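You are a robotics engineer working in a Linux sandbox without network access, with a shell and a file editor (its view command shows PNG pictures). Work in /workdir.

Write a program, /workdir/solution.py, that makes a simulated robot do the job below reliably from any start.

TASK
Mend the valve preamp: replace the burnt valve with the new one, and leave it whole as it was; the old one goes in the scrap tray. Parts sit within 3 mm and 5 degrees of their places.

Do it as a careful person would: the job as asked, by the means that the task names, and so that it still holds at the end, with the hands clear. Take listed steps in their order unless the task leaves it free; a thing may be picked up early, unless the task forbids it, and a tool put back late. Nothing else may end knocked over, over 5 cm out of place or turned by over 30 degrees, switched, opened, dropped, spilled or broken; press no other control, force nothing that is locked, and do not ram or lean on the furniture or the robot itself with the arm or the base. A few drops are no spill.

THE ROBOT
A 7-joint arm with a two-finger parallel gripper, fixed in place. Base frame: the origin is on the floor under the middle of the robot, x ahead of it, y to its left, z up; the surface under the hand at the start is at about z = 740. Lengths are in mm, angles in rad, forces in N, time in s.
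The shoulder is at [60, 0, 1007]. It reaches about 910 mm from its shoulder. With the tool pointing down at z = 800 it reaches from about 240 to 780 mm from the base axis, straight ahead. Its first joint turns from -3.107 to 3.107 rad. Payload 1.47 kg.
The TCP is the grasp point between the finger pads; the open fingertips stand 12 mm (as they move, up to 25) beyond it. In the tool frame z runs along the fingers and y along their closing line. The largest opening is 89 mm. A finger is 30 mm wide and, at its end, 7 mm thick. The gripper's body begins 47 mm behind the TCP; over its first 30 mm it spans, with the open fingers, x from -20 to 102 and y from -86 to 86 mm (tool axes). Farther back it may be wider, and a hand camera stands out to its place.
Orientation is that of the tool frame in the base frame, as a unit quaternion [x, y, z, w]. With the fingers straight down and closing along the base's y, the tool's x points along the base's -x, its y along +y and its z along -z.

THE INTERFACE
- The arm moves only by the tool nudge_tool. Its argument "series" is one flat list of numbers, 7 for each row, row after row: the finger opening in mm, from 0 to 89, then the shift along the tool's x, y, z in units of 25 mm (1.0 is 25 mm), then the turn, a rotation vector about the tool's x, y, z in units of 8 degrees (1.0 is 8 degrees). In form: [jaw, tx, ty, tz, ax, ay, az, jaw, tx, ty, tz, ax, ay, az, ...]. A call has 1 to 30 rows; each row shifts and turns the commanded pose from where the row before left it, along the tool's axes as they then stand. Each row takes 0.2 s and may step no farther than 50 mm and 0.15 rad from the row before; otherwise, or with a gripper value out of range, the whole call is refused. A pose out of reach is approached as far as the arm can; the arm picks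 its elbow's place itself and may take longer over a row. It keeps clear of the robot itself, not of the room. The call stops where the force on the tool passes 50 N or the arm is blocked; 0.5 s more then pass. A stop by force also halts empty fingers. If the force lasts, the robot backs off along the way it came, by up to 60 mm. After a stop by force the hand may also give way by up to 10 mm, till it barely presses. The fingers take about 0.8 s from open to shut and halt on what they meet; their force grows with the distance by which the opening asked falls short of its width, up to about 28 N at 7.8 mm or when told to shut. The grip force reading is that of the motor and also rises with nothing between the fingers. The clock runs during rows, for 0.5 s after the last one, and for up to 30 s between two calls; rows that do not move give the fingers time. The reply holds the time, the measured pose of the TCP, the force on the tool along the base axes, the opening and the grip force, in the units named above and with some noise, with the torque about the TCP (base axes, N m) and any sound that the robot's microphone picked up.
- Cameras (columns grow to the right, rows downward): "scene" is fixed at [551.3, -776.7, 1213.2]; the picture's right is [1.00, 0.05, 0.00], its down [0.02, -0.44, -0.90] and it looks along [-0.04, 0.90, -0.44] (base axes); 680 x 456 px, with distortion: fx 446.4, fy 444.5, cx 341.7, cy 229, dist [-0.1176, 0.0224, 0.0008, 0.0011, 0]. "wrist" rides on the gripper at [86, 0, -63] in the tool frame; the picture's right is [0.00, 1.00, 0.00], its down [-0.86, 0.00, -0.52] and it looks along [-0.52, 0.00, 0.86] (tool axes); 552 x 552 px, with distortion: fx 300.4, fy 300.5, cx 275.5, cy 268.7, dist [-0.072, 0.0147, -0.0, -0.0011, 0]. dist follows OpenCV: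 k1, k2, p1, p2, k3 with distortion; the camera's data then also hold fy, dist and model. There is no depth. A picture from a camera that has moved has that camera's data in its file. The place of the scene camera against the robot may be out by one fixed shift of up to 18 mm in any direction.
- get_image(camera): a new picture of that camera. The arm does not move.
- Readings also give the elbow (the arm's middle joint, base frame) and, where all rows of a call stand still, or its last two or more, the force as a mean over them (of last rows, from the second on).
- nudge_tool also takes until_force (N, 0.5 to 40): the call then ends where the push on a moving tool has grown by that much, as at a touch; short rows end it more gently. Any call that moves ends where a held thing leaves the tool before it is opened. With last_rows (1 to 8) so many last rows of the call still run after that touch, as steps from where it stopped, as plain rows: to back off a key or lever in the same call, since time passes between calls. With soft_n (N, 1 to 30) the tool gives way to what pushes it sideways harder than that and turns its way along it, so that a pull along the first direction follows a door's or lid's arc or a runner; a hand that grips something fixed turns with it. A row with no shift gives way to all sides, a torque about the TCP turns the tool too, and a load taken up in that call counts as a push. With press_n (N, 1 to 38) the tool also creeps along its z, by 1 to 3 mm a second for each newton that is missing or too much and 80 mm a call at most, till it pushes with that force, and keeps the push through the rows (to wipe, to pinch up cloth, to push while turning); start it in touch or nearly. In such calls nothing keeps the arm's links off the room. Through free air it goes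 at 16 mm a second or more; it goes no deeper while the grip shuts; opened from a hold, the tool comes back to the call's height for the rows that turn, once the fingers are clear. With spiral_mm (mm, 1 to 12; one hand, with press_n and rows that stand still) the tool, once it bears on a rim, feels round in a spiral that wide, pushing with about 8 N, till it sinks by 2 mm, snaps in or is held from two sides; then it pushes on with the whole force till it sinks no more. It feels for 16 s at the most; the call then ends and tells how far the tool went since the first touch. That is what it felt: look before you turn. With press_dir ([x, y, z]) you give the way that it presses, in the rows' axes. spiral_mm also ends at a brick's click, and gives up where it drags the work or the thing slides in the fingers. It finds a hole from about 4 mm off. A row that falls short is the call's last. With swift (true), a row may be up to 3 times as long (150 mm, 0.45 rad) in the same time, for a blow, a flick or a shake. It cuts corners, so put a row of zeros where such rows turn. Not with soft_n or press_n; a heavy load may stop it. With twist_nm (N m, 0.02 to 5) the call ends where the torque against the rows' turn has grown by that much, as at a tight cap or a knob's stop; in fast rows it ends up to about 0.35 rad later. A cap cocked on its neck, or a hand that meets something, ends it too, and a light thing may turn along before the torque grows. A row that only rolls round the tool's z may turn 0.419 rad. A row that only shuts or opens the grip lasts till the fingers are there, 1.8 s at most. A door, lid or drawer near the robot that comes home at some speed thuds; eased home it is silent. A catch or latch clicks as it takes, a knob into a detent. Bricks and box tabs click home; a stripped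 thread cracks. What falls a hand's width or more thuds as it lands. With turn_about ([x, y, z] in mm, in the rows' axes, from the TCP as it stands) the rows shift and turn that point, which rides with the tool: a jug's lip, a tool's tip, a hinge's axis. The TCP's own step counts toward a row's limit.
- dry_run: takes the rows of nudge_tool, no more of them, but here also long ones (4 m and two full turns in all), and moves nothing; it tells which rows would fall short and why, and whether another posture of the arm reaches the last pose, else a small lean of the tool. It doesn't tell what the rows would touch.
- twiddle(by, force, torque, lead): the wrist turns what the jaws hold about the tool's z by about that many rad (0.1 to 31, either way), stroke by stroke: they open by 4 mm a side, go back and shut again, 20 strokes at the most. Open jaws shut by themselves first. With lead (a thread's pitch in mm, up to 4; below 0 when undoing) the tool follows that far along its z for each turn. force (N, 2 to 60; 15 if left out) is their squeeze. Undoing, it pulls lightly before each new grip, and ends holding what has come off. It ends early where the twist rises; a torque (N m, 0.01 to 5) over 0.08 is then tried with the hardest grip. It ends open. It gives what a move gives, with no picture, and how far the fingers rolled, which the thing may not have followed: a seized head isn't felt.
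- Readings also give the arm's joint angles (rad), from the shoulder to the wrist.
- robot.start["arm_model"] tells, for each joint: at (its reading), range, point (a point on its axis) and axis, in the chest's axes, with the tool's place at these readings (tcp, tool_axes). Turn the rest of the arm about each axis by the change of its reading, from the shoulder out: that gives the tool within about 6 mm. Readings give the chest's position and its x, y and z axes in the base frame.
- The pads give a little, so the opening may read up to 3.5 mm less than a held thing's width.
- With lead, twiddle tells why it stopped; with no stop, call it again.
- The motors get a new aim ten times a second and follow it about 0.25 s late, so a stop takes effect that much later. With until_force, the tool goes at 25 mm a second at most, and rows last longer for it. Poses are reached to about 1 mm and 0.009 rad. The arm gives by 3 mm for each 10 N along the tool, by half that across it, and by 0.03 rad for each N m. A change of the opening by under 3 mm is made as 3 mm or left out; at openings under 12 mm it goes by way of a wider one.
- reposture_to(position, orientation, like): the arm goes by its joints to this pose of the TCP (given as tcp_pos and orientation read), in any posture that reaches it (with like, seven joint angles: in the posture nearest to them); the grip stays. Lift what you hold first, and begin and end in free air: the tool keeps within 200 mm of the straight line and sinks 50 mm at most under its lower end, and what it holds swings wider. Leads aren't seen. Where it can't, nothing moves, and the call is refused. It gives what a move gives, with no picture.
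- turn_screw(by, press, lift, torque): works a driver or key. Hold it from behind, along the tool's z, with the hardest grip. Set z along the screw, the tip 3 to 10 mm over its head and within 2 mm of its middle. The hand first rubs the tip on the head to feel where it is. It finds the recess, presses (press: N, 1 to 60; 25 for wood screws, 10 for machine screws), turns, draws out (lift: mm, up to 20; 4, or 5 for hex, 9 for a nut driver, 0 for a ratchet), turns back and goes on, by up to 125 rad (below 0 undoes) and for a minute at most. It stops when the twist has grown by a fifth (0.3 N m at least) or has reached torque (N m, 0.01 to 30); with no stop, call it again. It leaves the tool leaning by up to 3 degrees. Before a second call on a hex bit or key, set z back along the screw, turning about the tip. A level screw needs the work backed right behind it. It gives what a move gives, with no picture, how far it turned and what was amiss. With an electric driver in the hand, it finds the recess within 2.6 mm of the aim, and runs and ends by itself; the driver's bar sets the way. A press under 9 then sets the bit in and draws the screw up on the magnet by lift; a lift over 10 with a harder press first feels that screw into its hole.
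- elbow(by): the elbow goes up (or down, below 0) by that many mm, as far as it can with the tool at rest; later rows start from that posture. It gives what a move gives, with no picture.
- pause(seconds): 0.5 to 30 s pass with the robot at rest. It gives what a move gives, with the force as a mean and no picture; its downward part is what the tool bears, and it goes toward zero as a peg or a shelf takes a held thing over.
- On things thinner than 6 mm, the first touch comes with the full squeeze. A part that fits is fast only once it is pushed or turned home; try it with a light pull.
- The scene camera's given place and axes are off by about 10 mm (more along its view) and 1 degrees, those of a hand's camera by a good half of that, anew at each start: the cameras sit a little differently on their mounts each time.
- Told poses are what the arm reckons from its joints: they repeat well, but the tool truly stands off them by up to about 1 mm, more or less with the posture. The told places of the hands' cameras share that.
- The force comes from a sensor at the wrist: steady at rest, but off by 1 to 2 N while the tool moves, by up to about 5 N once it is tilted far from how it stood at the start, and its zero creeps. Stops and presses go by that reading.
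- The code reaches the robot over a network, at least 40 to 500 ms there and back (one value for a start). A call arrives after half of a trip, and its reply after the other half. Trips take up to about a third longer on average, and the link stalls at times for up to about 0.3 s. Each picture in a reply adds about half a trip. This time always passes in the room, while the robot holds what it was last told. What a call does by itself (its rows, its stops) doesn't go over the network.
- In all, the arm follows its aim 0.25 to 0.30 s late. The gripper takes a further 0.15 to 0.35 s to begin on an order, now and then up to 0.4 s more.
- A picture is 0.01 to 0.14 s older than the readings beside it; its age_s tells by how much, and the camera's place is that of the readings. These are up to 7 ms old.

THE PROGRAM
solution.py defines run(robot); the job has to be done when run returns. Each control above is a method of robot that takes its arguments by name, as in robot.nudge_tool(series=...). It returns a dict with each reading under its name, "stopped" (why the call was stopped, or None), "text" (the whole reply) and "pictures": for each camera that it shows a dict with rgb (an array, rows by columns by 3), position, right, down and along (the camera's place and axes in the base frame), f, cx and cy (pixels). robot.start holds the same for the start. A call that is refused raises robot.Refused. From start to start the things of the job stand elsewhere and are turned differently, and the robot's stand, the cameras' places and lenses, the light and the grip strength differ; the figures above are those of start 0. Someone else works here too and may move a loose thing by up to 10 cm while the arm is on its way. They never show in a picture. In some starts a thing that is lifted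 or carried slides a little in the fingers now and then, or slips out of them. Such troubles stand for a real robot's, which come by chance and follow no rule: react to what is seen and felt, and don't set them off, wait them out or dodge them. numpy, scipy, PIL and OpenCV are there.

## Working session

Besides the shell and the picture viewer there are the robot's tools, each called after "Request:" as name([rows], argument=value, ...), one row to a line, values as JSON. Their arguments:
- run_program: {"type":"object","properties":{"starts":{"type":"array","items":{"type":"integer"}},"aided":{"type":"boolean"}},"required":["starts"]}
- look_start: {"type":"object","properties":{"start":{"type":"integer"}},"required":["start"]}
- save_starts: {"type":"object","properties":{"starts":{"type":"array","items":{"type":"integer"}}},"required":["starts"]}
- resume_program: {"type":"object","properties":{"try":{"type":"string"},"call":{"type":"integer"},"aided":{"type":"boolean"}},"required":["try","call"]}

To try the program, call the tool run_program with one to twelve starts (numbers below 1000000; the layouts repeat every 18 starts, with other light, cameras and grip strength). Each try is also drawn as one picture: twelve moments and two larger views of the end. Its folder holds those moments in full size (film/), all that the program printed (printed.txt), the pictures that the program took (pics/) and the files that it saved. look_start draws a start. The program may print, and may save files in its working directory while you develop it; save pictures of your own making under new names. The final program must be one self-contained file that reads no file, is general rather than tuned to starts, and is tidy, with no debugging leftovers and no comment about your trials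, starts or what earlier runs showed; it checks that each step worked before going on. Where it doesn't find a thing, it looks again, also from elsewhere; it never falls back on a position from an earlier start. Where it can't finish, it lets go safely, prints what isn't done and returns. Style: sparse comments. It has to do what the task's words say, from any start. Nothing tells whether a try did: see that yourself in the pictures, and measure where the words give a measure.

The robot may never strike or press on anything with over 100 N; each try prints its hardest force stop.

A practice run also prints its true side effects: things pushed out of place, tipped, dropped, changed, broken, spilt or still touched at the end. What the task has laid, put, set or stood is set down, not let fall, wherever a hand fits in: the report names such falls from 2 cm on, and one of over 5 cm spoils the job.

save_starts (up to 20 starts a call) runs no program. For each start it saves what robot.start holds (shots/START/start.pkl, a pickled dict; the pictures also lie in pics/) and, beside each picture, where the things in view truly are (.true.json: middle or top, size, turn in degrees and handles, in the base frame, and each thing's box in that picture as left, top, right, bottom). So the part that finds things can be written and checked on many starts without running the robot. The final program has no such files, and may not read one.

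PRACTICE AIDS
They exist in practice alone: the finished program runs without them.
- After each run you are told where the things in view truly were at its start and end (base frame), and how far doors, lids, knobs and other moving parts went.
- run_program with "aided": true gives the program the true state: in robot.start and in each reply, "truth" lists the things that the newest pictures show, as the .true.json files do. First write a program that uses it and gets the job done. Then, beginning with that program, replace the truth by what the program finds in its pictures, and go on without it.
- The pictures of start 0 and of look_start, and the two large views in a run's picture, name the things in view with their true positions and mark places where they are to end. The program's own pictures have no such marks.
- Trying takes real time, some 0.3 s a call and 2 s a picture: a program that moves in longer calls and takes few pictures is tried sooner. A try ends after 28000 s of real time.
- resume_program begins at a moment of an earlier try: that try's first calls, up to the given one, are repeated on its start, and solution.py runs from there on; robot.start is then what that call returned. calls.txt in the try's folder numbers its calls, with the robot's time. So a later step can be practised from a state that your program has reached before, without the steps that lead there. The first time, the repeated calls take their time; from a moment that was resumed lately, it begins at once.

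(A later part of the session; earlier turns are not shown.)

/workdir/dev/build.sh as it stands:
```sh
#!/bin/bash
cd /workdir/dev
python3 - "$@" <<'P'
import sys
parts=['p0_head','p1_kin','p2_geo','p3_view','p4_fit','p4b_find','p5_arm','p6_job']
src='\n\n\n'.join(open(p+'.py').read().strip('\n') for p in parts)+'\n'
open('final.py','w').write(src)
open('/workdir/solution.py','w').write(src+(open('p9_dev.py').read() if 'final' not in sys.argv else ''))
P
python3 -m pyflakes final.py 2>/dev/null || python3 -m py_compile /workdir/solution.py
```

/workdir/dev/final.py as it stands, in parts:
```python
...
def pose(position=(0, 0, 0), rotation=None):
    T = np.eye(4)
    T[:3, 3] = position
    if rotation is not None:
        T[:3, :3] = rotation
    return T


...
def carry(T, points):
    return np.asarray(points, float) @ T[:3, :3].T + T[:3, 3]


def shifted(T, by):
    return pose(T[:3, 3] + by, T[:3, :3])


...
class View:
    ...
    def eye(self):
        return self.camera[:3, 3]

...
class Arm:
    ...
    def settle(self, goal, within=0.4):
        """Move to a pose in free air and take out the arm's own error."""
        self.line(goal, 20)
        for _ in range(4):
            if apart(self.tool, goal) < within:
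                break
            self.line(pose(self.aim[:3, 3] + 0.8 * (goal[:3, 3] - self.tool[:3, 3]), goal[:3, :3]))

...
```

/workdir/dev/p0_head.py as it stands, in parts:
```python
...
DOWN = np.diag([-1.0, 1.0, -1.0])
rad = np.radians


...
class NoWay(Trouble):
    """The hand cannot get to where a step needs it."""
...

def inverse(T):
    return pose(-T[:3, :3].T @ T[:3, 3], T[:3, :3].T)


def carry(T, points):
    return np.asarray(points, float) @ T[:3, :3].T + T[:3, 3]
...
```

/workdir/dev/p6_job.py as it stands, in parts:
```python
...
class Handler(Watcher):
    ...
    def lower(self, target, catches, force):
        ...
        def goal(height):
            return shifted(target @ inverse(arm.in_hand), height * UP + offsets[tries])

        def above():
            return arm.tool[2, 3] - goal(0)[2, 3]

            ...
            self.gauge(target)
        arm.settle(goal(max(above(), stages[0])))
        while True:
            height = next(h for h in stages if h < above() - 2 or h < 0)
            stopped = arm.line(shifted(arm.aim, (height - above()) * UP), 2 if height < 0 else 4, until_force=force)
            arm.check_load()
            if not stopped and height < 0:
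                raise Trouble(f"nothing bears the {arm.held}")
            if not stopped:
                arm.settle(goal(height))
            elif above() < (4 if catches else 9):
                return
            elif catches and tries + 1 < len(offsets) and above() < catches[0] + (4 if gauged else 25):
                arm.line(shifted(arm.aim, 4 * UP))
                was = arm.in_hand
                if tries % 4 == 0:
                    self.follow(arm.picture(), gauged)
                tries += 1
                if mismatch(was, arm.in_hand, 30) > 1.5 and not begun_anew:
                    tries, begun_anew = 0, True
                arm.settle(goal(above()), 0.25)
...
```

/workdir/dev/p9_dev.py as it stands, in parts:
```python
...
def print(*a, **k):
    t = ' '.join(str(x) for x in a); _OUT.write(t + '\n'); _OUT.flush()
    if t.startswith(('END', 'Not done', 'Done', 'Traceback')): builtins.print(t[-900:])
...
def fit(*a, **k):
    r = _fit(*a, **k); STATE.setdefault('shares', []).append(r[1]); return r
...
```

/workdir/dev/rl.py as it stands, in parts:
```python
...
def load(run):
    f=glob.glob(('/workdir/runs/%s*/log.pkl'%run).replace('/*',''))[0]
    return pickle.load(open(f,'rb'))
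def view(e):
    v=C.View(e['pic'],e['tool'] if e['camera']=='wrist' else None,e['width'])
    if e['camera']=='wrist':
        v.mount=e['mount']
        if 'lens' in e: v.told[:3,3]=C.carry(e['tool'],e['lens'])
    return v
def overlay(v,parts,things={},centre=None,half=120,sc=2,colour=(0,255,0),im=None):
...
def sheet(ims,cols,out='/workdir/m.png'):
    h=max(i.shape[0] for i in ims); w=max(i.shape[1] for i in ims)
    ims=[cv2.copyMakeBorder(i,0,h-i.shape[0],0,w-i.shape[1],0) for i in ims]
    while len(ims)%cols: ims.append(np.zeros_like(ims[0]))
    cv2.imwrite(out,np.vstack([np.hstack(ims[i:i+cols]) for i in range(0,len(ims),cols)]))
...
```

```bash
cd /workdir; rm -f m.png; cat > /tmp/v.py <<'P'
import sys; sys.path.insert(0,'/workdir/dev')
from rl import *
L=load('031_start231')
ims=[]
for i in (57,58,59):
    e=L[i]; v=view(e)
    ims.append(cv2.resize(v.rgb[...,::-1].astype(np.uint8),None,fx=1,fy=1))
for i in (57,58,59):
    e=L[i]; v=view(e); parts=dict(e['things'])
    if e['held']: parts[e['held']]=e['tool']@e['in_hand']
    ims.append(overlay(v,parts,sc=1))
sheet(ims,3)
P
python3 /tmp/v.py; cat dev/p4_fit.py
```

```text
# ---------------------------------------------------------------- fitting outlines

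# How the colour changes across an edge, from outside to inside.
ANY = np.zeros(3)
LIGHT = np.array([1.0, 1.0, 1.0]) / 3
DARK = -LIGHT
YELLOW = np.array([0.4, 0.6, -1.0]) * 0.7
BLACK = np.array([-1.2, -0.2, 0.7])
SILVER = np.array([-0.8, 0.2, 1.2])


def edge(points, along, inward, cue, weight):
    """Rows of point, tangent, way to the inside, cue and weight."""
    n = len(points)
    return np.hstack([points] + [np.broadcast_to(v, (n, 3)) for v in (along, inward, cue)] + [np.full((n, 1), weight)])


def rim(width, depth, z, cue, x=0.0, y=0.0, weight=1.0, n=12, inward=None):
    sides = []
    for k in range(4):
        out, along = rz(k * np.pi / 2)[:, :2].T
        half, length = (width / 2, depth) if k % 2 == 0 else (depth / 2, width)
        points = [x, y, z] + half * out + np.outer(np.linspace(-0.42, 0.42, n) * length, along)
        sides.append(edge(points, along, -out if inward is None else inward, cue, weight))
    return np.vstack(sides)


def ring(diameter, z, cue, x=0.0, y=0.0, weight=1.0, n=32, inward=None):
    a = np.linspace(0, 2 * np.pi, n, endpoint=False)
    out = np.c_[np.cos(a), np.sin(a), 0 * a]
    return edge([x, y, z] + out * diameter / 2, np.cross(UP, out), -out if inward is None else inward, cue, weight)


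def flanks(eye, diameter, z0, z1, cue, weight=1.0, n=8):
    """Where the sight lines graze a cylinder."""
    off = np.arccos(min(1, diameter / 2 / (np.hypot(*eye[:2]) + 1e-6)))
    sides = [rz(heading(eye) + side * off)[:, 0] for side in (-1, 1)]
    return np.vstack([edge(out * diameter / 2 + np.outer(np.linspace(z0, z1, n), UP), UP, -out, cue, weight)
                      for out in sides])


def dome(eye, diameter, top, cue):
    """Where the sight lines graze the round end of a cylinder."""
    middle = (top - diameter / 2) * UP
    sight, sine = unit(eye - middle), diameter / 2 / np.linalg.norm(eye - middle)
    out = turn(np.outer(np.linspace(-1.3, 1.3, 20), sight)) @ unit(UP - sight * sight[2] + 1e-9)
    points = middle + (out * np.sqrt(1 - sine ** 2) + sight * sine) * diameter / 2
    return edge(points, np.cross(sight, out), -out, cue, 1)


def shoulder(eye, diameter, z, radius, cue):
    """Where the sight lines graze the rounded upper edge of a cylinder."""
    rows = ring(diameter - 2 * radius, z - radius, cue)
    out, sight = -rows[:, 6:9], eye - rows[:, :3]
    slope = np.arctan2(-(out * sight).sum(1), sight[:, 2])[:, None]
    rows[:, :3] += radius * (out * np.cos(slope) + UP * np.sin(slope))
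    return rows[(slope[:, 0] > -0.1) & (slope[:, 0] < 1.5)]


def cage_outline(eye):
    roof, foot = rim(80.6, 80.6, 100, DARK), rim(81.2, 81.2, 0.6, DARK, weight=0.7, inward=UP)
    facing = ((eye - roof[:, :3]) * roof[:, 6:9]).sum(1) < 0
    roof[facing, 2] = 97.8
    corners = sorted((rz(k * np.pi / 2) @ [39.6, 39.6, 0] for k in range(4)),
                     key=lambda corner: wrap(heading(corner - eye) - heading(-eye)))
    posts = [edge(corner + np.outer(np.linspace(12, 90, 10), UP), UP, -corner, DARK, 0.7) for corner in corners[::3]]
    knob = [shoulder(eye, 26, 122, 2.5, YELLOW), ring(25.8, 108.7, YELLOW, weight=0.5, inward=UP)]
    if eye[2] - 100 < np.hypot(*eye[:2]):
        knob.append(flanks(eye, 26, 110, 119, YELLOW, 2))
    return np.vstack([roof, foot[facing], *posts, *knob])


def valve_outline(eye):
    base = np.vstack([ring(31.7, 0, BLACK, n=40, inward=UP), flanks(eye, 31.7, 2, 19, BLACK)])
    base[base[:, 1] < -15, 9:12] = ANY
    cap = ring(29, 51.1, ANY, weight=0.7)
    return np.vstack([base, ring(31.8, 20.3, ANY, weight=0.6), flanks(eye, 29, 26, 50, DARK, 0.4),
                      cap[cap[:, 6:9] @ unit(eye * [1, 1, 0]) < -0.3], dome(eye, 29.4, 68.2, ANY)])


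OUTLINES = {
    "preamp": lambda eye: np.vstack([rim(239.6, 149.3, 53, ANY, 50, 12.1, 0.3, 20),
                                     ring(27.6, 90, LIGHT, 110, -30, 0.5)]),
    "plate": lambda eye: rim(71, 71, 56.9, LIGHT, n=16),
    "socket": lambda eye: np.vstack([ring(35.9, 75.3, ANY), ring(20.4, 75.3, DARK)]),
    "cage": cage_outline,
    "can": lambda eye: np.vstack([ring(41, 87, SILVER, n=40), ring(13.5, 87, DARK, n=20),
                                  flanks(eye, 41, 4, 80, ANY, 0.3), ring(41, 0, ANY, weight=0.3, inward=UP)]),
    "old valve": valve_outline,
    "new valve": valve_outline,
    "holder": lambda eye: np.vstack([rim(70.3, 70.3, 22.5, LIGHT), rim(21.4, 21.4, 22.5, DARK, n=4)]),
    "tray": lambda eye: rim(140, 100, 24.5, YELLOW),
    "leaflet": lambda eye: np.vstack(
        [edge(np.linspace([-200, 1, 3], [200, 1, 3], 30), [1, 0, 0], LEAN, LIGHT, 1)]
        + [edge([x, 0, 0] + np.outer(np.arange(10, 200, 12), LEAN), LEAN, [-x, 0, 0], LIGHT, 1) for x in (-210, 210)]),
}
LEAN = unit([0, 134, 265])
OWNER = {"plate": "preamp", "socket": "preamp"}


def trace(view, rows, T, reach):
    """Look across each edge point for the edge. Returns the place found, the way across and the trust."""
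    points = carry(T, rows[:, :3])
    uv = view.pixels(points)
    along = unit(view.pixels(points + 0.2 * rows[:, 3:6] @ T[:3, :3].T) - uv + 1e-9)
    inward = view.pixels(points + 0.2 * rows[:, 6:9] @ T[:3, :3].T) - uv
    across = along[:, ::-1] * [1, -1]
    across *= np.where((across * inward).sum(1) < 0, -1, 1)[:, None]
    t = np.arange(-reach - 1, reach + 1.1, 0.5)
    probes = uv[:, None] + t[:, None] * across[:, None]
    profile = np.mean([view.sample(view.smooth, probes + d * along[:, None]) for d in (-1.5, 0, 1.5)], 0)
    level = ndimage.uniform_filter1d(profile, 13, axis=1, mode="nearest")[:, 1:-1]
    slope = profile[:, 2:] - profile[:, :-2]
    cue = rows[:, None, 9:12]

    def strength(change):
        return np.where(cue.any(2), (change * cue).sum(2), np.linalg.norm(change, axis=2) / 1.7)

    s = strength(slope / (level + 12))
    peaks = (s[:, 1:-1] >= s[:, :-2]) & (s[:, 1:-1] > s[:, 2:]) & (s[:, 1:-1] > 0.012)
    trust = np.where(peaks, s[:, 1:-1] / (np.abs(s[:, 1:-1]) + 0.06), 0)
    k = (trust * np.exp(-(t[2:-2] / reach) ** 2)).argmax(1)
    i = np.arange(len(k))
    sharp = strength(slope / (level[i, k + 1][:, None] + 12))
    k2 = np.clip(k + np.argmax([sharp[i, k + d] for d in range(3)], 0), 1, sharp.shape[1] - 2)
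    a, b, c = (sharp[i, k2 + d] for d in (-1, 0, 1))
    offset = t[1:-1][k2] + 0.5 * np.clip((a - c) / np.minimum(2 * (a - 2 * b + c), -1e-6), -1, 1)
    return uv + offset[:, None] * across, across, trust[i, k]


def visible_outline(view, name, T, things):
    rows = OUTLINES[name](carry(inverse(T), view.eye))
    points = carry(T, rows[:, :3])
    seen = view.shows(points, without(things, name, OWNER.get(name, name)))
    eye = carry(inverse(T), view.eye)
    for solid in OWN_COVER[OWNER.get(name, name)]:
        seen &= ~solid.hides(eye, rows[:, :3], -0.35)
    return rows[seen]


def fit(parts, views, things, frame, slack, reaches=(10, 7, 5, 3, 2.5, 2), mount_slack=0.0):
    """Move the parts as one body, within the slack along the frame's axes, till their outlines match the views.

    Returns the motion and the share of the outline that was found. With mount_slack the views' mount is fitted too.
    """
    slack = np.r_[slack, np.broadcast_to(mount_slack, 6)]
    free = np.flatnonzero(slack)
    x = np.zeros(12)
    mounts = [view.mount for view in views]

    def motion(x):
        return nudged(frame, x[:6]) @ inverse(frame)

    share = 0.0
    for reach in reaches:
        moved = {name: motion(x) @ T for name, T in parts.items()}
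        around = {**things, **{name: T for name, T in moved.items() if name in SOLIDS}}
        found = []
        for view, mount in zip(views, mounts):
            view.mount = mount + x[6:]
            for name, T in moved.items():
                rows = visible_outline(view, name, T, around)
                if len(rows):
                    points = carry(parts[name], rows[:, :3])
                    found.append((view, mount, points, *trace(view, rows, T, reach), rows[:, 12]))
        if sum(len(f[2]) for f in found) < 10:
            return np.eye(4), 0.0

        def misses(x):
            M = motion(x)
            return np.concatenate([
                ((view.pixels(carry(M, points), nudged(view.told, mount + x[6:])) - uv) * across).sum(1)
                for view, mount, points, uv, across, _, _ in found])

        trust, weight = (np.concatenate([f[k] for f in found]) for k in (5, 6))
        r = misses(x)
        J = np.array([misses(x + 1e-3 * slack * (np.arange(12) == k)) - r for k in free]).T / 1e-3
        step = np.zeros(len(free))
        for scale in reach * np.array([1, 0.6, 0.4, 0.3, 0.3]):
            w = trust * weight / (1 + ((r + J @ step) / scale) ** 2) ** 2 / (0.5 + scale) ** 2
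            step = -np.linalg.solve(J.T @ (J * w[:, None]) + np.eye(len(free)), J.T @ (w * r) + x[free] / slack[free])
        x[free] += step * slack[free]
        share = np.average(np.minimum(trust / 0.45, 1) * (np.abs(r + J @ step) < 1.3), weights=weight)
    for view, mount in zip(views, mounts):
        view.mount = mount + x[6:]
    return motion(x), share


FLAT = [10, 10, 0, 0, 0, 0.15]


def banding(view, T):
    """How much the lightness changes along a valve's base, which should be plain."""
    angles = heading(carry(inverse(T), view.eye)) + np.linspace(-0.7, 0.7, 7)
    points = 15 * np.c_[np.cos(angles), np.sin(angles), 0 * angles][:, None] + np.outer(np.linspace(3, 17, 12), UP)
    return np.log(view.sample(view.smooth, view.pixels(carry(T, points))).mean(2) + 6).std(1).mean()


def stripe_angle(view, T, things):
    """By how much a valve's white stripe is turned from where its pose has it, and how sure that is."""
    eye = carry(inverse(T), view.eye)
    angles = heading(eye) + rad(np.arange(-80, 80.1, 0.5))
    out = 16.9 * np.c_[np.cos(angles), np.sin(angles), 0 * angles]
    points = carry(T, out[:, None] + np.outer(np.arange(4, 17), UP))
    seen = view.shows(points.reshape(-1, 3), things).reshape(points.shape[:2]).mean(1) > 0.8
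    seen &= (out @ eye > 16.9 ** 2)
    light = np.percentile(view.sample(view.smooth, view.pixels(points)).min(2), 40, axis=1)
    inside = ndimage.uniform_filter1d(light, 15)
    beside = np.maximum(np.roll(inside, 27), np.roll(inside, -27))
    contrast = np.log((inside + 6) / (beside + 6)) * ndimage.minimum_filter1d(seen, 61, mode="constant")
    k = contrast.argmax()
    near = slice(max(k - 24, 0), k + 25)
    lit = ramp(light[near], beside[k], 0.3 * beside[k] + 0.7 * inside[k] + 1e-3) + 1e-9
    return wrap(np.average(angles[near], weights=lit) + np.pi / 2), contrast[k]
```

View /workdir/m.png

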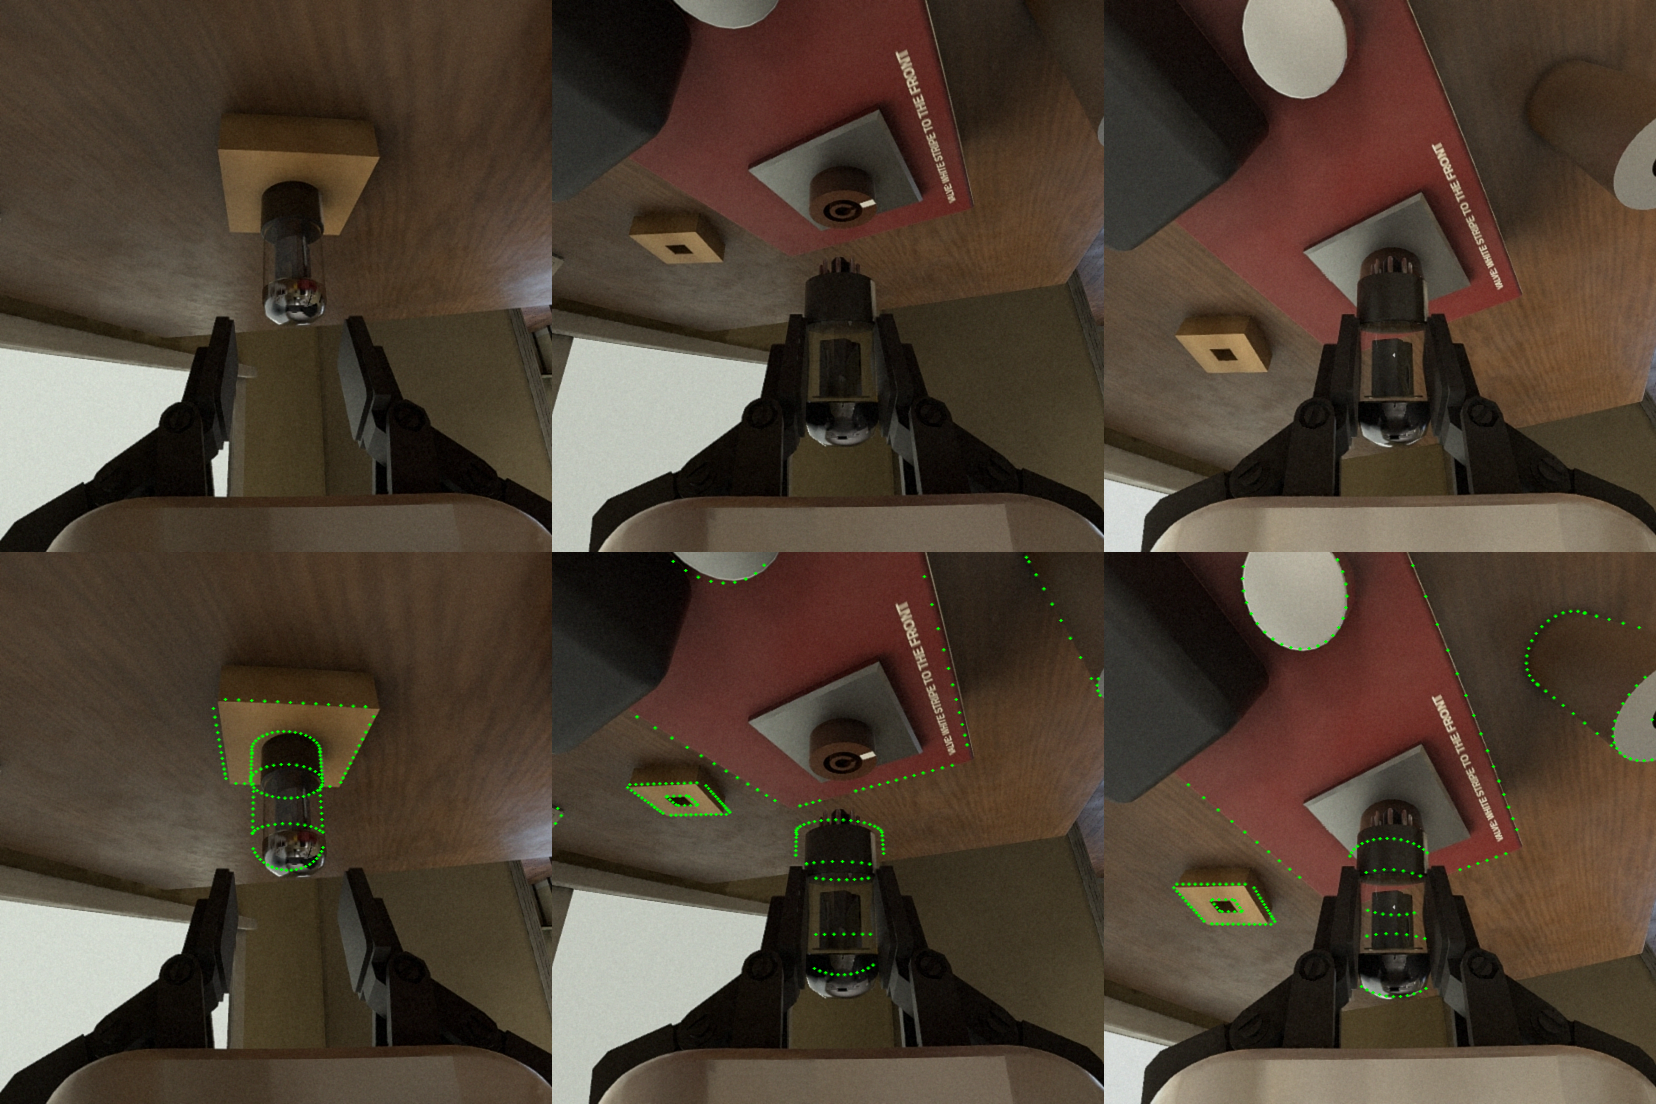

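```bash
cd /workdir; cat > /tmp/v.py <<'P'
import sys; sys.path.insert(0,'/workdir/dev')
from rl import *
L=load('031_start231')
for i in (55,56,57,58,59):
    e=L[i]; t=[t for t in e['truth'] if t['name']=='new valve'][0]
    T=e['tool']@e['in_hand'] if e['held'] else e['things']['new valve']
    print(i,'tool',e['tool'][:3,3],'z',e['tool'][:3,2],'belief',C.carry(T,26*C.UP),'truth',t.get('centre'),t.get('tilt'), 'age',e['pic'].get('age_s'))
e=L[58]; t=[t for t in e['truth'] if t['name']=='new valve'][0]
T=e['tool']@e['in_hand']; d=np.array(t['centre'])-C.carry(T,26*C.UP); print('slide in tool frame',e['tool'][:3,:3].T@d)
v=view(e)
for k in (0,0.5,1,1.3):
    S=C.shifted(T,k*d); m,s=C.fit({'new valve':S},[v],{},v.tool@C.pose([0,0,10]),[1,0.6,1,0.003,0.008,0.003],(9,6,4,3,2,2)); print(k,s,C.carry(m@S,26*C.UP))
S=C.shifted(T,d)
ims=[overlay(v,{'new valve':S},centre=C.carry(S,26*C.UP),half=130,sc=3)]
im=np.clip(overlay(v,{},centre=C.carry(S,26*C.UP),half=130,sc=3).astype(float)*2.5,0,255).astype(np.uint8)
sheet(ims+[im],2)
P
rm -f m.png; python3 /tmp/v.py; sed -n 353,375p runs/031_start231/calls.txt | tr '\n' ';'; cat dev/p3_view.py
```

```text
55 tool [269.7 753.4 871.2] z [-0.11  0.34 -0.94] belief [262.95 794.99 787.62] truth [262.0, 795.0, 788.0] 0 age 0.019
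56 tool [231.  767.4 870.9] z [ 0.24  0.27 -0.93] belief [262.77 795.46 787.15] truth [262.0, 795.0, 788.0] 0 age 0.036
57 tool [270.2 785.5 853.7] z [-0.25  0.53 -0.81] belief [264.77 796.8  785.75] truth [262.0, 795.0, 788.0] 0 age 0.037
58 tool [158.5 591.7 901.6] z [-0.18  0.56 -0.81] belief [154.56 603.96 879.1 ] truth [155.0, 602.0, 884.0] 0 age 0.036
59 tool [155.4 596.4 872.8] z [-0.05  0.18 -0.98] belief [153.09 603.6  854.58] truth [155.0, 599.0, 852.0] 26 age 0.023
slide in tool frame [-1.26  0.18 -5.14]
0 0.40374476435058293 [154.62 604.   879.4 ]
0.5 0.4899406616710034 [154.77 602.68 882.39]
1 0.4287295569626516 [155.04 602.06 884.01]
1.3 0.459278765779395 [155.16 601.41 885.61]
353 642.7 s get_image;354 644.3 s nudge_tool;355 650.8 s reposture_to;356 652.5 s nudge_tool;357 654.0 s pause;358 654.4 s get_image;359 656.1 s nudge_tool;360 657.3 s nudge_tool;361 658.5 s nudge_tool;362 660.3 s nudge_tool;363 661.6 s nudge_tool;364 662.8 s nudge_tool;365 664.0 s nudge_tool;366 665.2 s nudge_tool;367 667.0 s nudge_tool;368 669.4 s nudge_tool;369 671.0 s nudge_tool;370 673.1 s reposture_to;371 675.0 s reposture_to;372 676.4 s nudge_tool;373 677.8 s pause;374 678.3 s get_image;375 684.6 s nudge_tool;# ---------------------------------------------------------------- pictures

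def nudged(T, step):
    """T after a shift and a turn along its own axes."""
    return T @ pose(step[:3], turn(step[3:]))


class View:
    """One picture with its camera. The mount is the correction of the camera's told place."""

    def __init__(self, picture, tool=None, opening=89.0):
        self.rgb = np.asarray(picture["rgb"], np.float32)
        axes = np.array([picture["right"], picture["down"], picture["along"]]).T
        self.told = pose(picture["position"], turn(turn_of(axes)))
        self.mount = np.zeros(6)
        self.focal = np.array([picture["f"], picture.get("fy", picture["f"])])
        self.middle = np.array([picture["cx"], picture["cy"]])
        self.dist = np.array(picture.get("dist", np.zeros(5)), float)
        self.tool, self.opening = tool, opening
        self.size = np.array(self.rgb.shape[1::-1])
        self.smooth = cv2.GaussianBlur(self.rgb, (0, 0), 0.7)

    @property
    def camera(self):
        return nudged(self.told, self.mount)

    @property
    def eye(self):
        return self.camera[:3, 3]

    def pixels(self, points, camera=None):
        p = carry(inverse(self.camera if camera is None else camera), points)
        depth = np.maximum(p[..., 2], 1e-3)
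        x, y = np.clip(p[..., 0] / depth, -1.6, 1.6), np.clip(p[..., 1] / depth, -1.6, 1.6)
        k1, k2, p1, p2, k3 = self.dist
        r2 = x * x + y * y
        k = 1 + r2 * (k1 + r2 * (k2 + r2 * k3))
        bent = np.stack([x * k + 2 * p1 * x * y + p2 * (r2 + 2 * x * x),
                         y * k + p1 * (r2 + 2 * y * y) + 2 * p2 * x * y], -1)
        return bent * self.focal + self.middle

    def sample(self, image, pixels):
        flat = pixels.reshape(-1, 2).astype(np.float32)
        padded = np.zeros((-(-len(flat) // 1024) * 1024, 2), np.float32)
        padded[:len(flat)] = flat
        values = cv2.remap(image, padded.reshape(-1, 1024, 2), None, cv2.INTER_LINEAR, borderMode=cv2.BORDER_REPLICATE)
        return values.reshape((-1,) + image.shape[2:])[:len(flat)].reshape(pixels.shape[:-1] + image.shape[2:])

    def shows(self, points, things, margin=2.0):
        """Which points lie in the picture, hidden neither by the hand nor by the things."""
        uv = self.pixels(points)
        seen = ((uv > 3) & (uv < self.size - 4)).all(1)
        groups = [(T, COVER[name], margin) for name, T in things.items()]
        if self.tool is not None:
            groups.append((self.tool, finger_solids(self.opening) + PALM[:1], margin))
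        for T, solids, grow in groups:
            back = inverse(T)
            eye, local = carry(back, self.eye), carry(back, points[seen])
            hidden = np.zeros(len(local), bool)
            for solid in solids:
                hidden |= solid.hides(eye, local, grow)
            seen[seen] = ~hidden
        return seen
```

View /workdir/m.png

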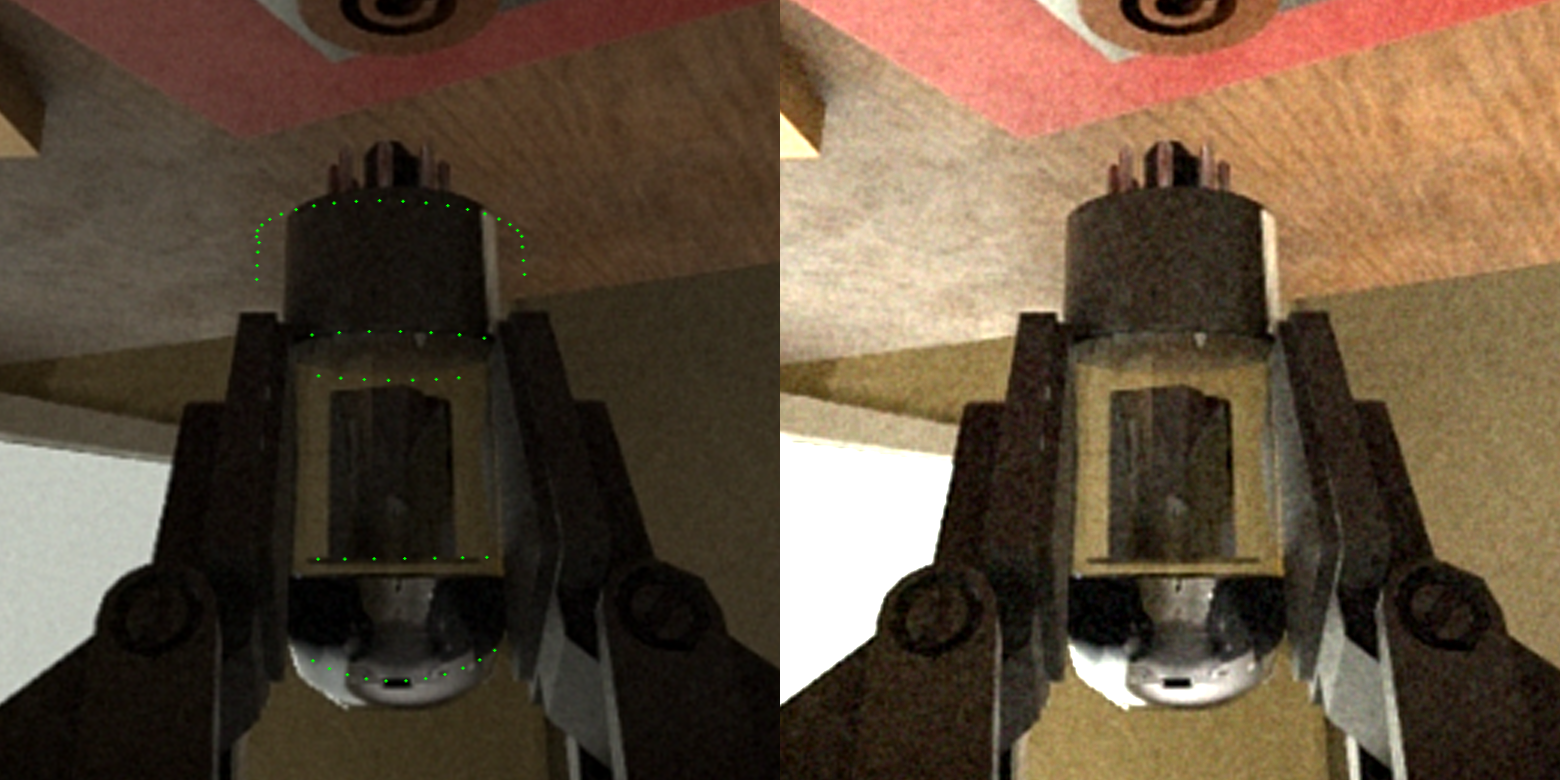

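```bash
cd /workdir; cat > /tmp/v.py <<'P'
import sys; sys.path.insert(0,'/workdir/dev')
from rl import *
L=load('031_start231')
for i in range(30,60,3):
    e=L[i]; print(i,{n:'%.0e'%np.abs(T[:3,:3].T@T[:3,:3]-np.eye(3)).max() for n,T in e['things'].items() if n in('holder','preamp','new valve')})
P
python3 /tmp/v.py
python3 - <<'P'
import glob,re,collections
c=collections.Counter(); 
for f in sorted(glob.glob('/workdir/runs/0[23]*/log.txt')):
    t=open(f).read(); n=t.count('== find_stripe'); 
    if n==0: continue
    c[n]+=1
    s=re.findall(r'stripe (\S+) contrast (\S+)',t)
    if n>1 or any(0.2<float(b)<0.8 for a,b in s): print(f.split('/')[-2], int(f.split('start')[-1].split('/')[0])%18, n, ' '.join('%s/%s'%x for x in s))
print(c)
P
```

```text
30 {'preamp': '3e-13', 'holder': '3e-15', 'new valve': '9e-15'}
33 {'preamp': '3e-13', 'holder': '4e-13'}
36 {'preamp': '3e-13', 'holder': '2e-12', 'new valve': '7e-12'}
39 {'preamp': '3e-13', 'holder': '2e-10', 'new valve': '1e-09'}
42 {'preamp': '3e-13', 'holder': '6e-09', 'new valve': '7e-09'}
45 {'preamp': '3e-13', 'holder': '1e-07', 'new valve': '8e-07'}
48 {'preamp': '3e-13', 'holder': '4e-06', 'new valve': '3e-06'}
51 {'preamp': '3e-13', 'holder': '9e-05', 'new valve': '4e-04'}
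54 {'preamp': '3e-13', 'holder': '2e-03', 'new valve': '3e-03'}
57 {'preamp': '3e-13', 'holder': '6e-02', 'new valve': '3e-01'}
020_start19 1 3 -11.4/1.61 3.2/1.40 0.9/1.40
020_start23 5 2 -8.2/1.55 0.7/1.43
020_start28 10 2 -42.1/-0.00 52.3/0.04 -82.1/0.10 151.4/1.60 1.1/1.53
020_start29 11 2 6.6/1.03 2.0/1.30
020_start30 12 2 -3.2/1.74 0.0/1.72
020_start32 14 2 -9.6/1.74 1.3/1.49
020_start34 16 2 -8.8/1.46 0.4/1.48
021_start33 15 5 2.7/0.02 -14.4/-0.00 -41.8/-0.00 -36.1/-0.00 -23.7/0.05 -73.3/-0.00 -114.5/0.73 -2.7/1.45 0.5/1.49
021_start36 0 2 -5.2/0.95 -42.8/-0.00 -5.8/-0.00 -79.2/0.07 153.0/1.31
021_start38 2 2 -11.0/1.46 1.3/1.32
021_start39 3 3 57.9/0.08 33.6/-0.00 171.1/0.01 -6.2/1.42 -1.3/1.33
021_start40 4 2 -7.7/1.50 0.9/1.44
021_start42 6 3 26.1/0.00 105.4/0.05 165.0/0.00 -8.6/1.60 -1.7/1.41
022_start1001 11 2 24.4/0.33 27.2/1.18 -1.9/1.31
022_start2002 4 2 -1.5/1.50 -1.6/1.41
022_start3003 15 6 3.2/0.00 -5.2/-0.00 -46.4/0.00 -36.5/-0.00 -28.1/0.02 -78.6/0.00 -112.3/0.93 2.2/0.90 -3.5/1.52 -1.0/1.72
022_start36 0 2 -7.1/0.83 -1.3/1.40
022_start38 2 2 -9.6/1.50 1.7/1.26
022_start4004 8 3 -7.3/1.30 8.2/1.46 0.4/1.56
022_start5005 1 3 -8.5/1.21 3.1/1.35 0.5/1.13
022_start8008 16 2 -8.2/1.32 0.8/1.40
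023_start10010 2 4 -10.0/1.56 50.9/0.45 55.3/0.90 -3.0/1.55 1.3/1.55
023_start11011 13 2 -9.7/1.68 1.3/1.71
023_start12012 6 4 83.4/0.07 135.0/0.08 -171.5/0.00 -7.3/1.57 -2.6/1.45 2.3/1.33
023_start3003 15 5 -20.8/0.00 -5.0/-0.00 -43.0/-0.00 -36.9/-0.00 -40.5/0.09 -78.9/0.00 -112.3/1.05 1.9/0.87 -1.3/1.61
023_start6006 12 3 -1.3/1.20 5.8/1.29 0.9/1.42
023_start7007 5 2 -10.2/1.25 0.6/1.15
023_start9009 9 2 -9.6/1.57 1.5/1.37
024_start108 0 2 -5.4/1.40 -1.8/1.41
024_start109 1 2 -10.9/1.17 -1.6/1.07
024_start110 2 2 -9.2/1.50 -0.8/1.30
024_start111 3 3 106.4/0.09 132.1/0.03 173.9/0.04 -1.4/1.47 -2.0/1.27
024_start112 4 2 -6.8/1.73 0.1/1.37
024_start113 5 2 -8.2/1.40 1.7/1.31
024_start114 6 3 74.9/0.02 104.6/0.09 -165.8/0.04 -8.6/1.73 -0.3/1.47
024_start115 7 2 -6.6/0.94 -1.5/1.13
024_start116 8 2 -10.1/1.49 -0.1/1.55
025_start117 9 2 -9.1/1.59 1.9/1.55
025_start118 10 2 -42.3/-0.00 37.5/0.00 -51.5/0.06 152.1/1.65 -0.5/1.71
025_start119 11 3 7.0/1.05 3.1/1.30 -1.1/1.35
025_start120 12 3 -27.0/1.02 -3.1/1.39 0.1/1.51
025_start121 13 2 -8.9/1.41 1.1/1.50
025_start122 14 2 -9.6/1.21 1.1/1.32
025_start123 15 5 7.1/0.01 -3.9/-0.00 -41.5/-0.00 -36.1/-0.00 -23.9/0.02 -73.4/-0.00 -109.5/0.25 -94.4/-0.00 -111.1/1.39 -0.7/1.34
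025_start124 16 2 -9.3/1.33 2.4/1.38
025_start125 17 2 -7.9/1.51 1.4/1.29
026_start13000 4 2 -8.7/1.46 -0.0/1.29
026_start14000 14 3 -8.3/1.51 0.4/1.34
026_start14005 1 3 -11.4/1.53 2.1/1.14
026_start15000 6 4 81.2/0.08 88.3/0.05 174.2/0.08 -8.3/1.78 0.2/1.73 -1.3/1.26
026_start15007 13 3 -15.1/1.66 -0.1/1.59 0.3/1.51
026_start16000 16 3 -9.3/1.40 0.3/1.25 1.1/1.38
026_start17000 8 3 -7.1/1.76 -0.1/1.89 0.4/1.65
026_start17009 17 3 -5.8/1.50 -0.9/1.48 -1.3/1.43
027_start13000 4 2 -9.3/1.41 0.1/1.30
027_start14000 14 3 -7.2/1.66 1.1/1.38
027_start14005 1 3 -10.0/1.60 -1.5/1.31
027_start15012 0 3 -8.6/1.65 0.1/1.66 -1.1/1.50
027_start16000 16 2 -8.6/1.36 1.1/1.40
027_start16005 3 3 53.2/0.10 93.2/0.05 -145.8/0.03 -7.8/1.80 -0.2/1.58
028_start216 0 2 -8.0/1.74 -1.3/1.54
028_start217 1 2 -9.6/1.38 2.1/1.23
028_start218 2 2 -14.2/1.44 0.6/1.35
028_start219 3 3 58.7/0.03 106.4/0.04 -169.4/0.05 -6.9/1.39 -2.0/1.49
028_start220 4 2 -8.7/1.73 -0.3/1.58
028_start221 5 3 -10.2/1.35 3.5/1.20 1.0/1.34
028_start222 6 3 25.3/0.00 30.7/0.00 -177.9/0.01 -8.4/1.26 -0.4/1.18
028_start223 7 3 -5.9/0.88 -2.9/1.28 1.5/0.98
028_start224 8 2 -7.8/1.66 -0.0/1.66
028_start225 9 2 -8.9/1.45 1.4/1.37
028_start226 10 2 -42.1/-0.00 -4.8/-0.00 -143.1/0.00 152.3/1.55 -0.3/1.43
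028_start227 11 2 7.0/0.88 0.3/1.35
031_start217 1 3 -9.0/1.32 2.6/1.28 0.1/1.19
031_start228 12 2 -13.5/1.56 -0.8/1.68
031_start229 13 2 -9.3/1.57 1.3/1.45
031_start230 14 2 -13.6/1.59 1.2/1.53
031_start231 15 5 1.6/0.30 35.3/0.06 35.8/0.08 -41.4/0.00 -31.0/0.18 -73.8/-0.00 -109.5/0.42 -58.7/0.00 -52.4/0.02 -107.8/0.38 -109.8/1.85
031_start232 16 2 -15.4/1.45 0.2/1.36
031_start233 17 2 -7.4/1.53 -1.2/1.32
031_start235 1 3 -9.5/1.78 3.6/1.58 -0.6/1.47
Counter({2: 46, 3: 26, 5: 4, 4: 3, 1: 2, 6: 1})
```

```bash
cd /workdir; python3 - <<'P'
p='dev/p0_head.py'; s=open(p).read()
s=s.replace('''def inverse(T):
    return pose(-T[:3, :3].T @ T[:3, 3], T[:3, :3].T)


''','')
s=s.replace("rad = np.radians\n","rad, inverse = np.radians, np.linalg.inv\n"); open(p,'w').write(s)
p='dev/p6_job.py'; s=open(p).read()
s=s.replace('''            if not stopped:
                arm.settle(goal(height))
''','''            if not stopped:
                arm.settle(goal(height))
                if above() > height + 2:
                    raise NoWay(f"the arm cannot lower the {arm.held} there")
''')
open(p,'w').write(s)
P
dev/build.sh; grep -n "inverse" dev/p1_kin.py dev/p2_geo.py dev/p4b_find.py | head; for s in 217 228 229 230 232 233 235; do echo $s $(awk '/== push_home/{n=$2; c=0} /heard snap/{print n, $6,$7,$8,$9,$10,$11}' runs/031_start$s/log.txt | sed 's/push_home//' | cut -c1-60| tr '\n' '|'); done; grep -A9 "push_home" runs/031_start228/log.txt | grep -E "push_home|nudge" | cut -c1-120
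```

```text
dev/p2_geo.py:103:        local = carry(inverse(T), points)
217 (new F [-2.4 -2.7 22.5] w 0.0|(can) F [-0.6 0.3 17.6] w 20.8|(cage) F [-0.6 0. 21.5] w 0.0|
228 (new F [-1.3 -2.8 21.8] w 0.0|(can) F [-0.8 -3. 19.5] w 20.0|(cage) F [-2.4 -3.4 25.5] w 0.0|
229 (new F [-0.9 -3.1 23.3] w 0.0|(can) F [-1.2 -1.8 18.4] w 20.5|(cage) ] F [-1.3 -3. 22.6] w|
230 (new F [-1.8 -1.6 20.1] w 0.0|(can) F [-1.5 -2.6 16.8] w 21.2|(cage) F [-3.8 -1. 20.2] w 0.0|
232 (new ] F [-1.5 -0.7 23. ]|(can) F [-3.1 -0.3 20.6] w 20.8|(cage) F [-2.1 -0.5 22.5] w 0.0|
233 (new F [-2.3 0.9 22.9] w 0.0|(can) F [-2.4 0.8 18.8] w 19.5|(cage) F [-4.4 -0.2 23.8] w 0.0|
235 (new F [-2.5 -3.5 21.9] w 0.0|(can) F [-2.7 -2.1 18.6] w 20.0|(cage) F [-1.7 -1.9 20.9] w 0.0|
== push_home(new valve) t=371 call 238
      [245] nudge_tool [171.9 557.9 905.9] F [-0.3  0.   0.9] w 0.0 heard None | stopped in row 7: touch; the commanded 
      [248] nudge_tool [171.6 558.5 905.9] F [-0.5 -1.3  9.9] w 0.0 heard None | 
      [249] nudge_tool [171.5 558.5 905.8] F [-0.7 -1.4 13.5] w 0.0 heard None | 
      [250] nudge_tool [171.5 557.8 906. ] F [-0.7 -0.7 15.7] w 0.0 heard None | 
      [251] nudge_tool [171.5 558.2 905.9] F [-0.8 -1.2 19.5] w 0.0 heard None | 
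      [252] nudge_tool [171.5 557.8 904.7] F [-1.3 -2.8 21.8] w 0.0 heard snap | 
== push_home(can) t=436 call 284
      [288] nudge_tool [173.5 557.7 912.3] F [-0.3 -0.2  1. ] w 19.6 heard None | stopped in row 6: touch; the commanded
      [291] nudge_tool [173.4 557.6 912.1] F [-0.5 -1.1 10.2] w 19.6 heard None | 
      [292] nudge_tool [173.4 558.  912. ] F [-0.7 -2.2 14.2] w 20.0 heard None | 
      [293] nudge_tool [173.3 557.8 911.9] F [-0.7 -1.8 16.7] w 20.0 heard None | 
      [294] nudge_tool [173.1 557.5 910.8] F [-0.8 -3.  19.5] w 20.0 heard snap | 
== push_home(cage) t=500 call 329
      [335] nudge_tool [172.9 558.2 941.3] F [-0.2 -0.3  0.6] w 0.0 heard None | stopped in row 6: touch; the commanded 
      [338] nudge_tool [173.3 558.4 941.2] F [-1.4 -0.7  9.7] w 0.0 heard None | 
      [339] nudge_tool [173.2 558.4 941.2] F [-1.2 -1.3 13.4] w 0.0 heard None | 
      [340] nudge_tool [173.1 558.7 941.1] F [-1.4 -2.1 16.1] w 0.0 heard None | 
      [341] nudge_tool [173.  558.5 941. ] F [-1.5 -1.9 19.8] w 0.0 heard None | 
      [342] nudge_tool [173.2 558.2 941. ] F [-1.7 -1.5 22.1] w 0.0 heard None | 
      [343] nudge_tool [173.  557.9 940.2] F [-2.4 -3.4 25.5] w 0.0 heard snap | 
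```

```bash
cd /workdir; cat > /tmp/v.py <<'P'
import sys,glob; sys.path.insert(0,'/workdir/dev')
from rl import *
for f in sorted(glob.glob('/workdir/runs/031*')+glob.glob('/workdir/runs/028*')):
    L=load(f.split('/')[-1]); out=[]; last=None
    for i,e in enumerate(L):
        for t in e['truth'] or []:
            if t['name']=='shield can':
                if last is None or abs(t['yaw']-last)>1.5:
                    out.append('%d:%s/%s %.0f'%(i,[s for s in e['stack'] if s not in('g','call','picture','run','<lambda>','work','look')][-1],e['at']['can'],t['yaw'])); last=t['yaw']
    print(f.split('/')[-1],' | '.join(out))
P
python3 /tmp/v.py
```

```text
028_start216 0:survey/preamp -105
028_start217 0:survey/preamp -37
028_start218 0:survey/preamp -122 | 25:hover/hand -119
028_start219 0:survey/preamp -46
028_start220 0:survey/preamp -49
028_start221 0:survey/preamp -41 | 41:hover/hand -33
028_start222 0:survey/preamp -109
028_start223 0:survey/preamp -47
028_start224 0:survey/preamp -72
028_start225 0:survey/preamp -78
028_start226 0:survey/preamp -49
028_start227 0:survey/preamp -37
031_start217 0:survey/preamp -37 | 21:hover/hand -43 | 38:hover/hand -47
031_start228 0:survey/preamp -57
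031_start229 0:survey/preamp -20
031_start230 0:survey/preamp -37 | 36:hover/hand -45 | 38:release/preamp -47
031_start231 0:survey/preamp -42
031_start232 0:survey/preamp -84
031_start233 0:survey/preamp -95 | 22:hover/hand -99
031_start235 0:survey/preamp -37 | 38:hover/hand -43
```

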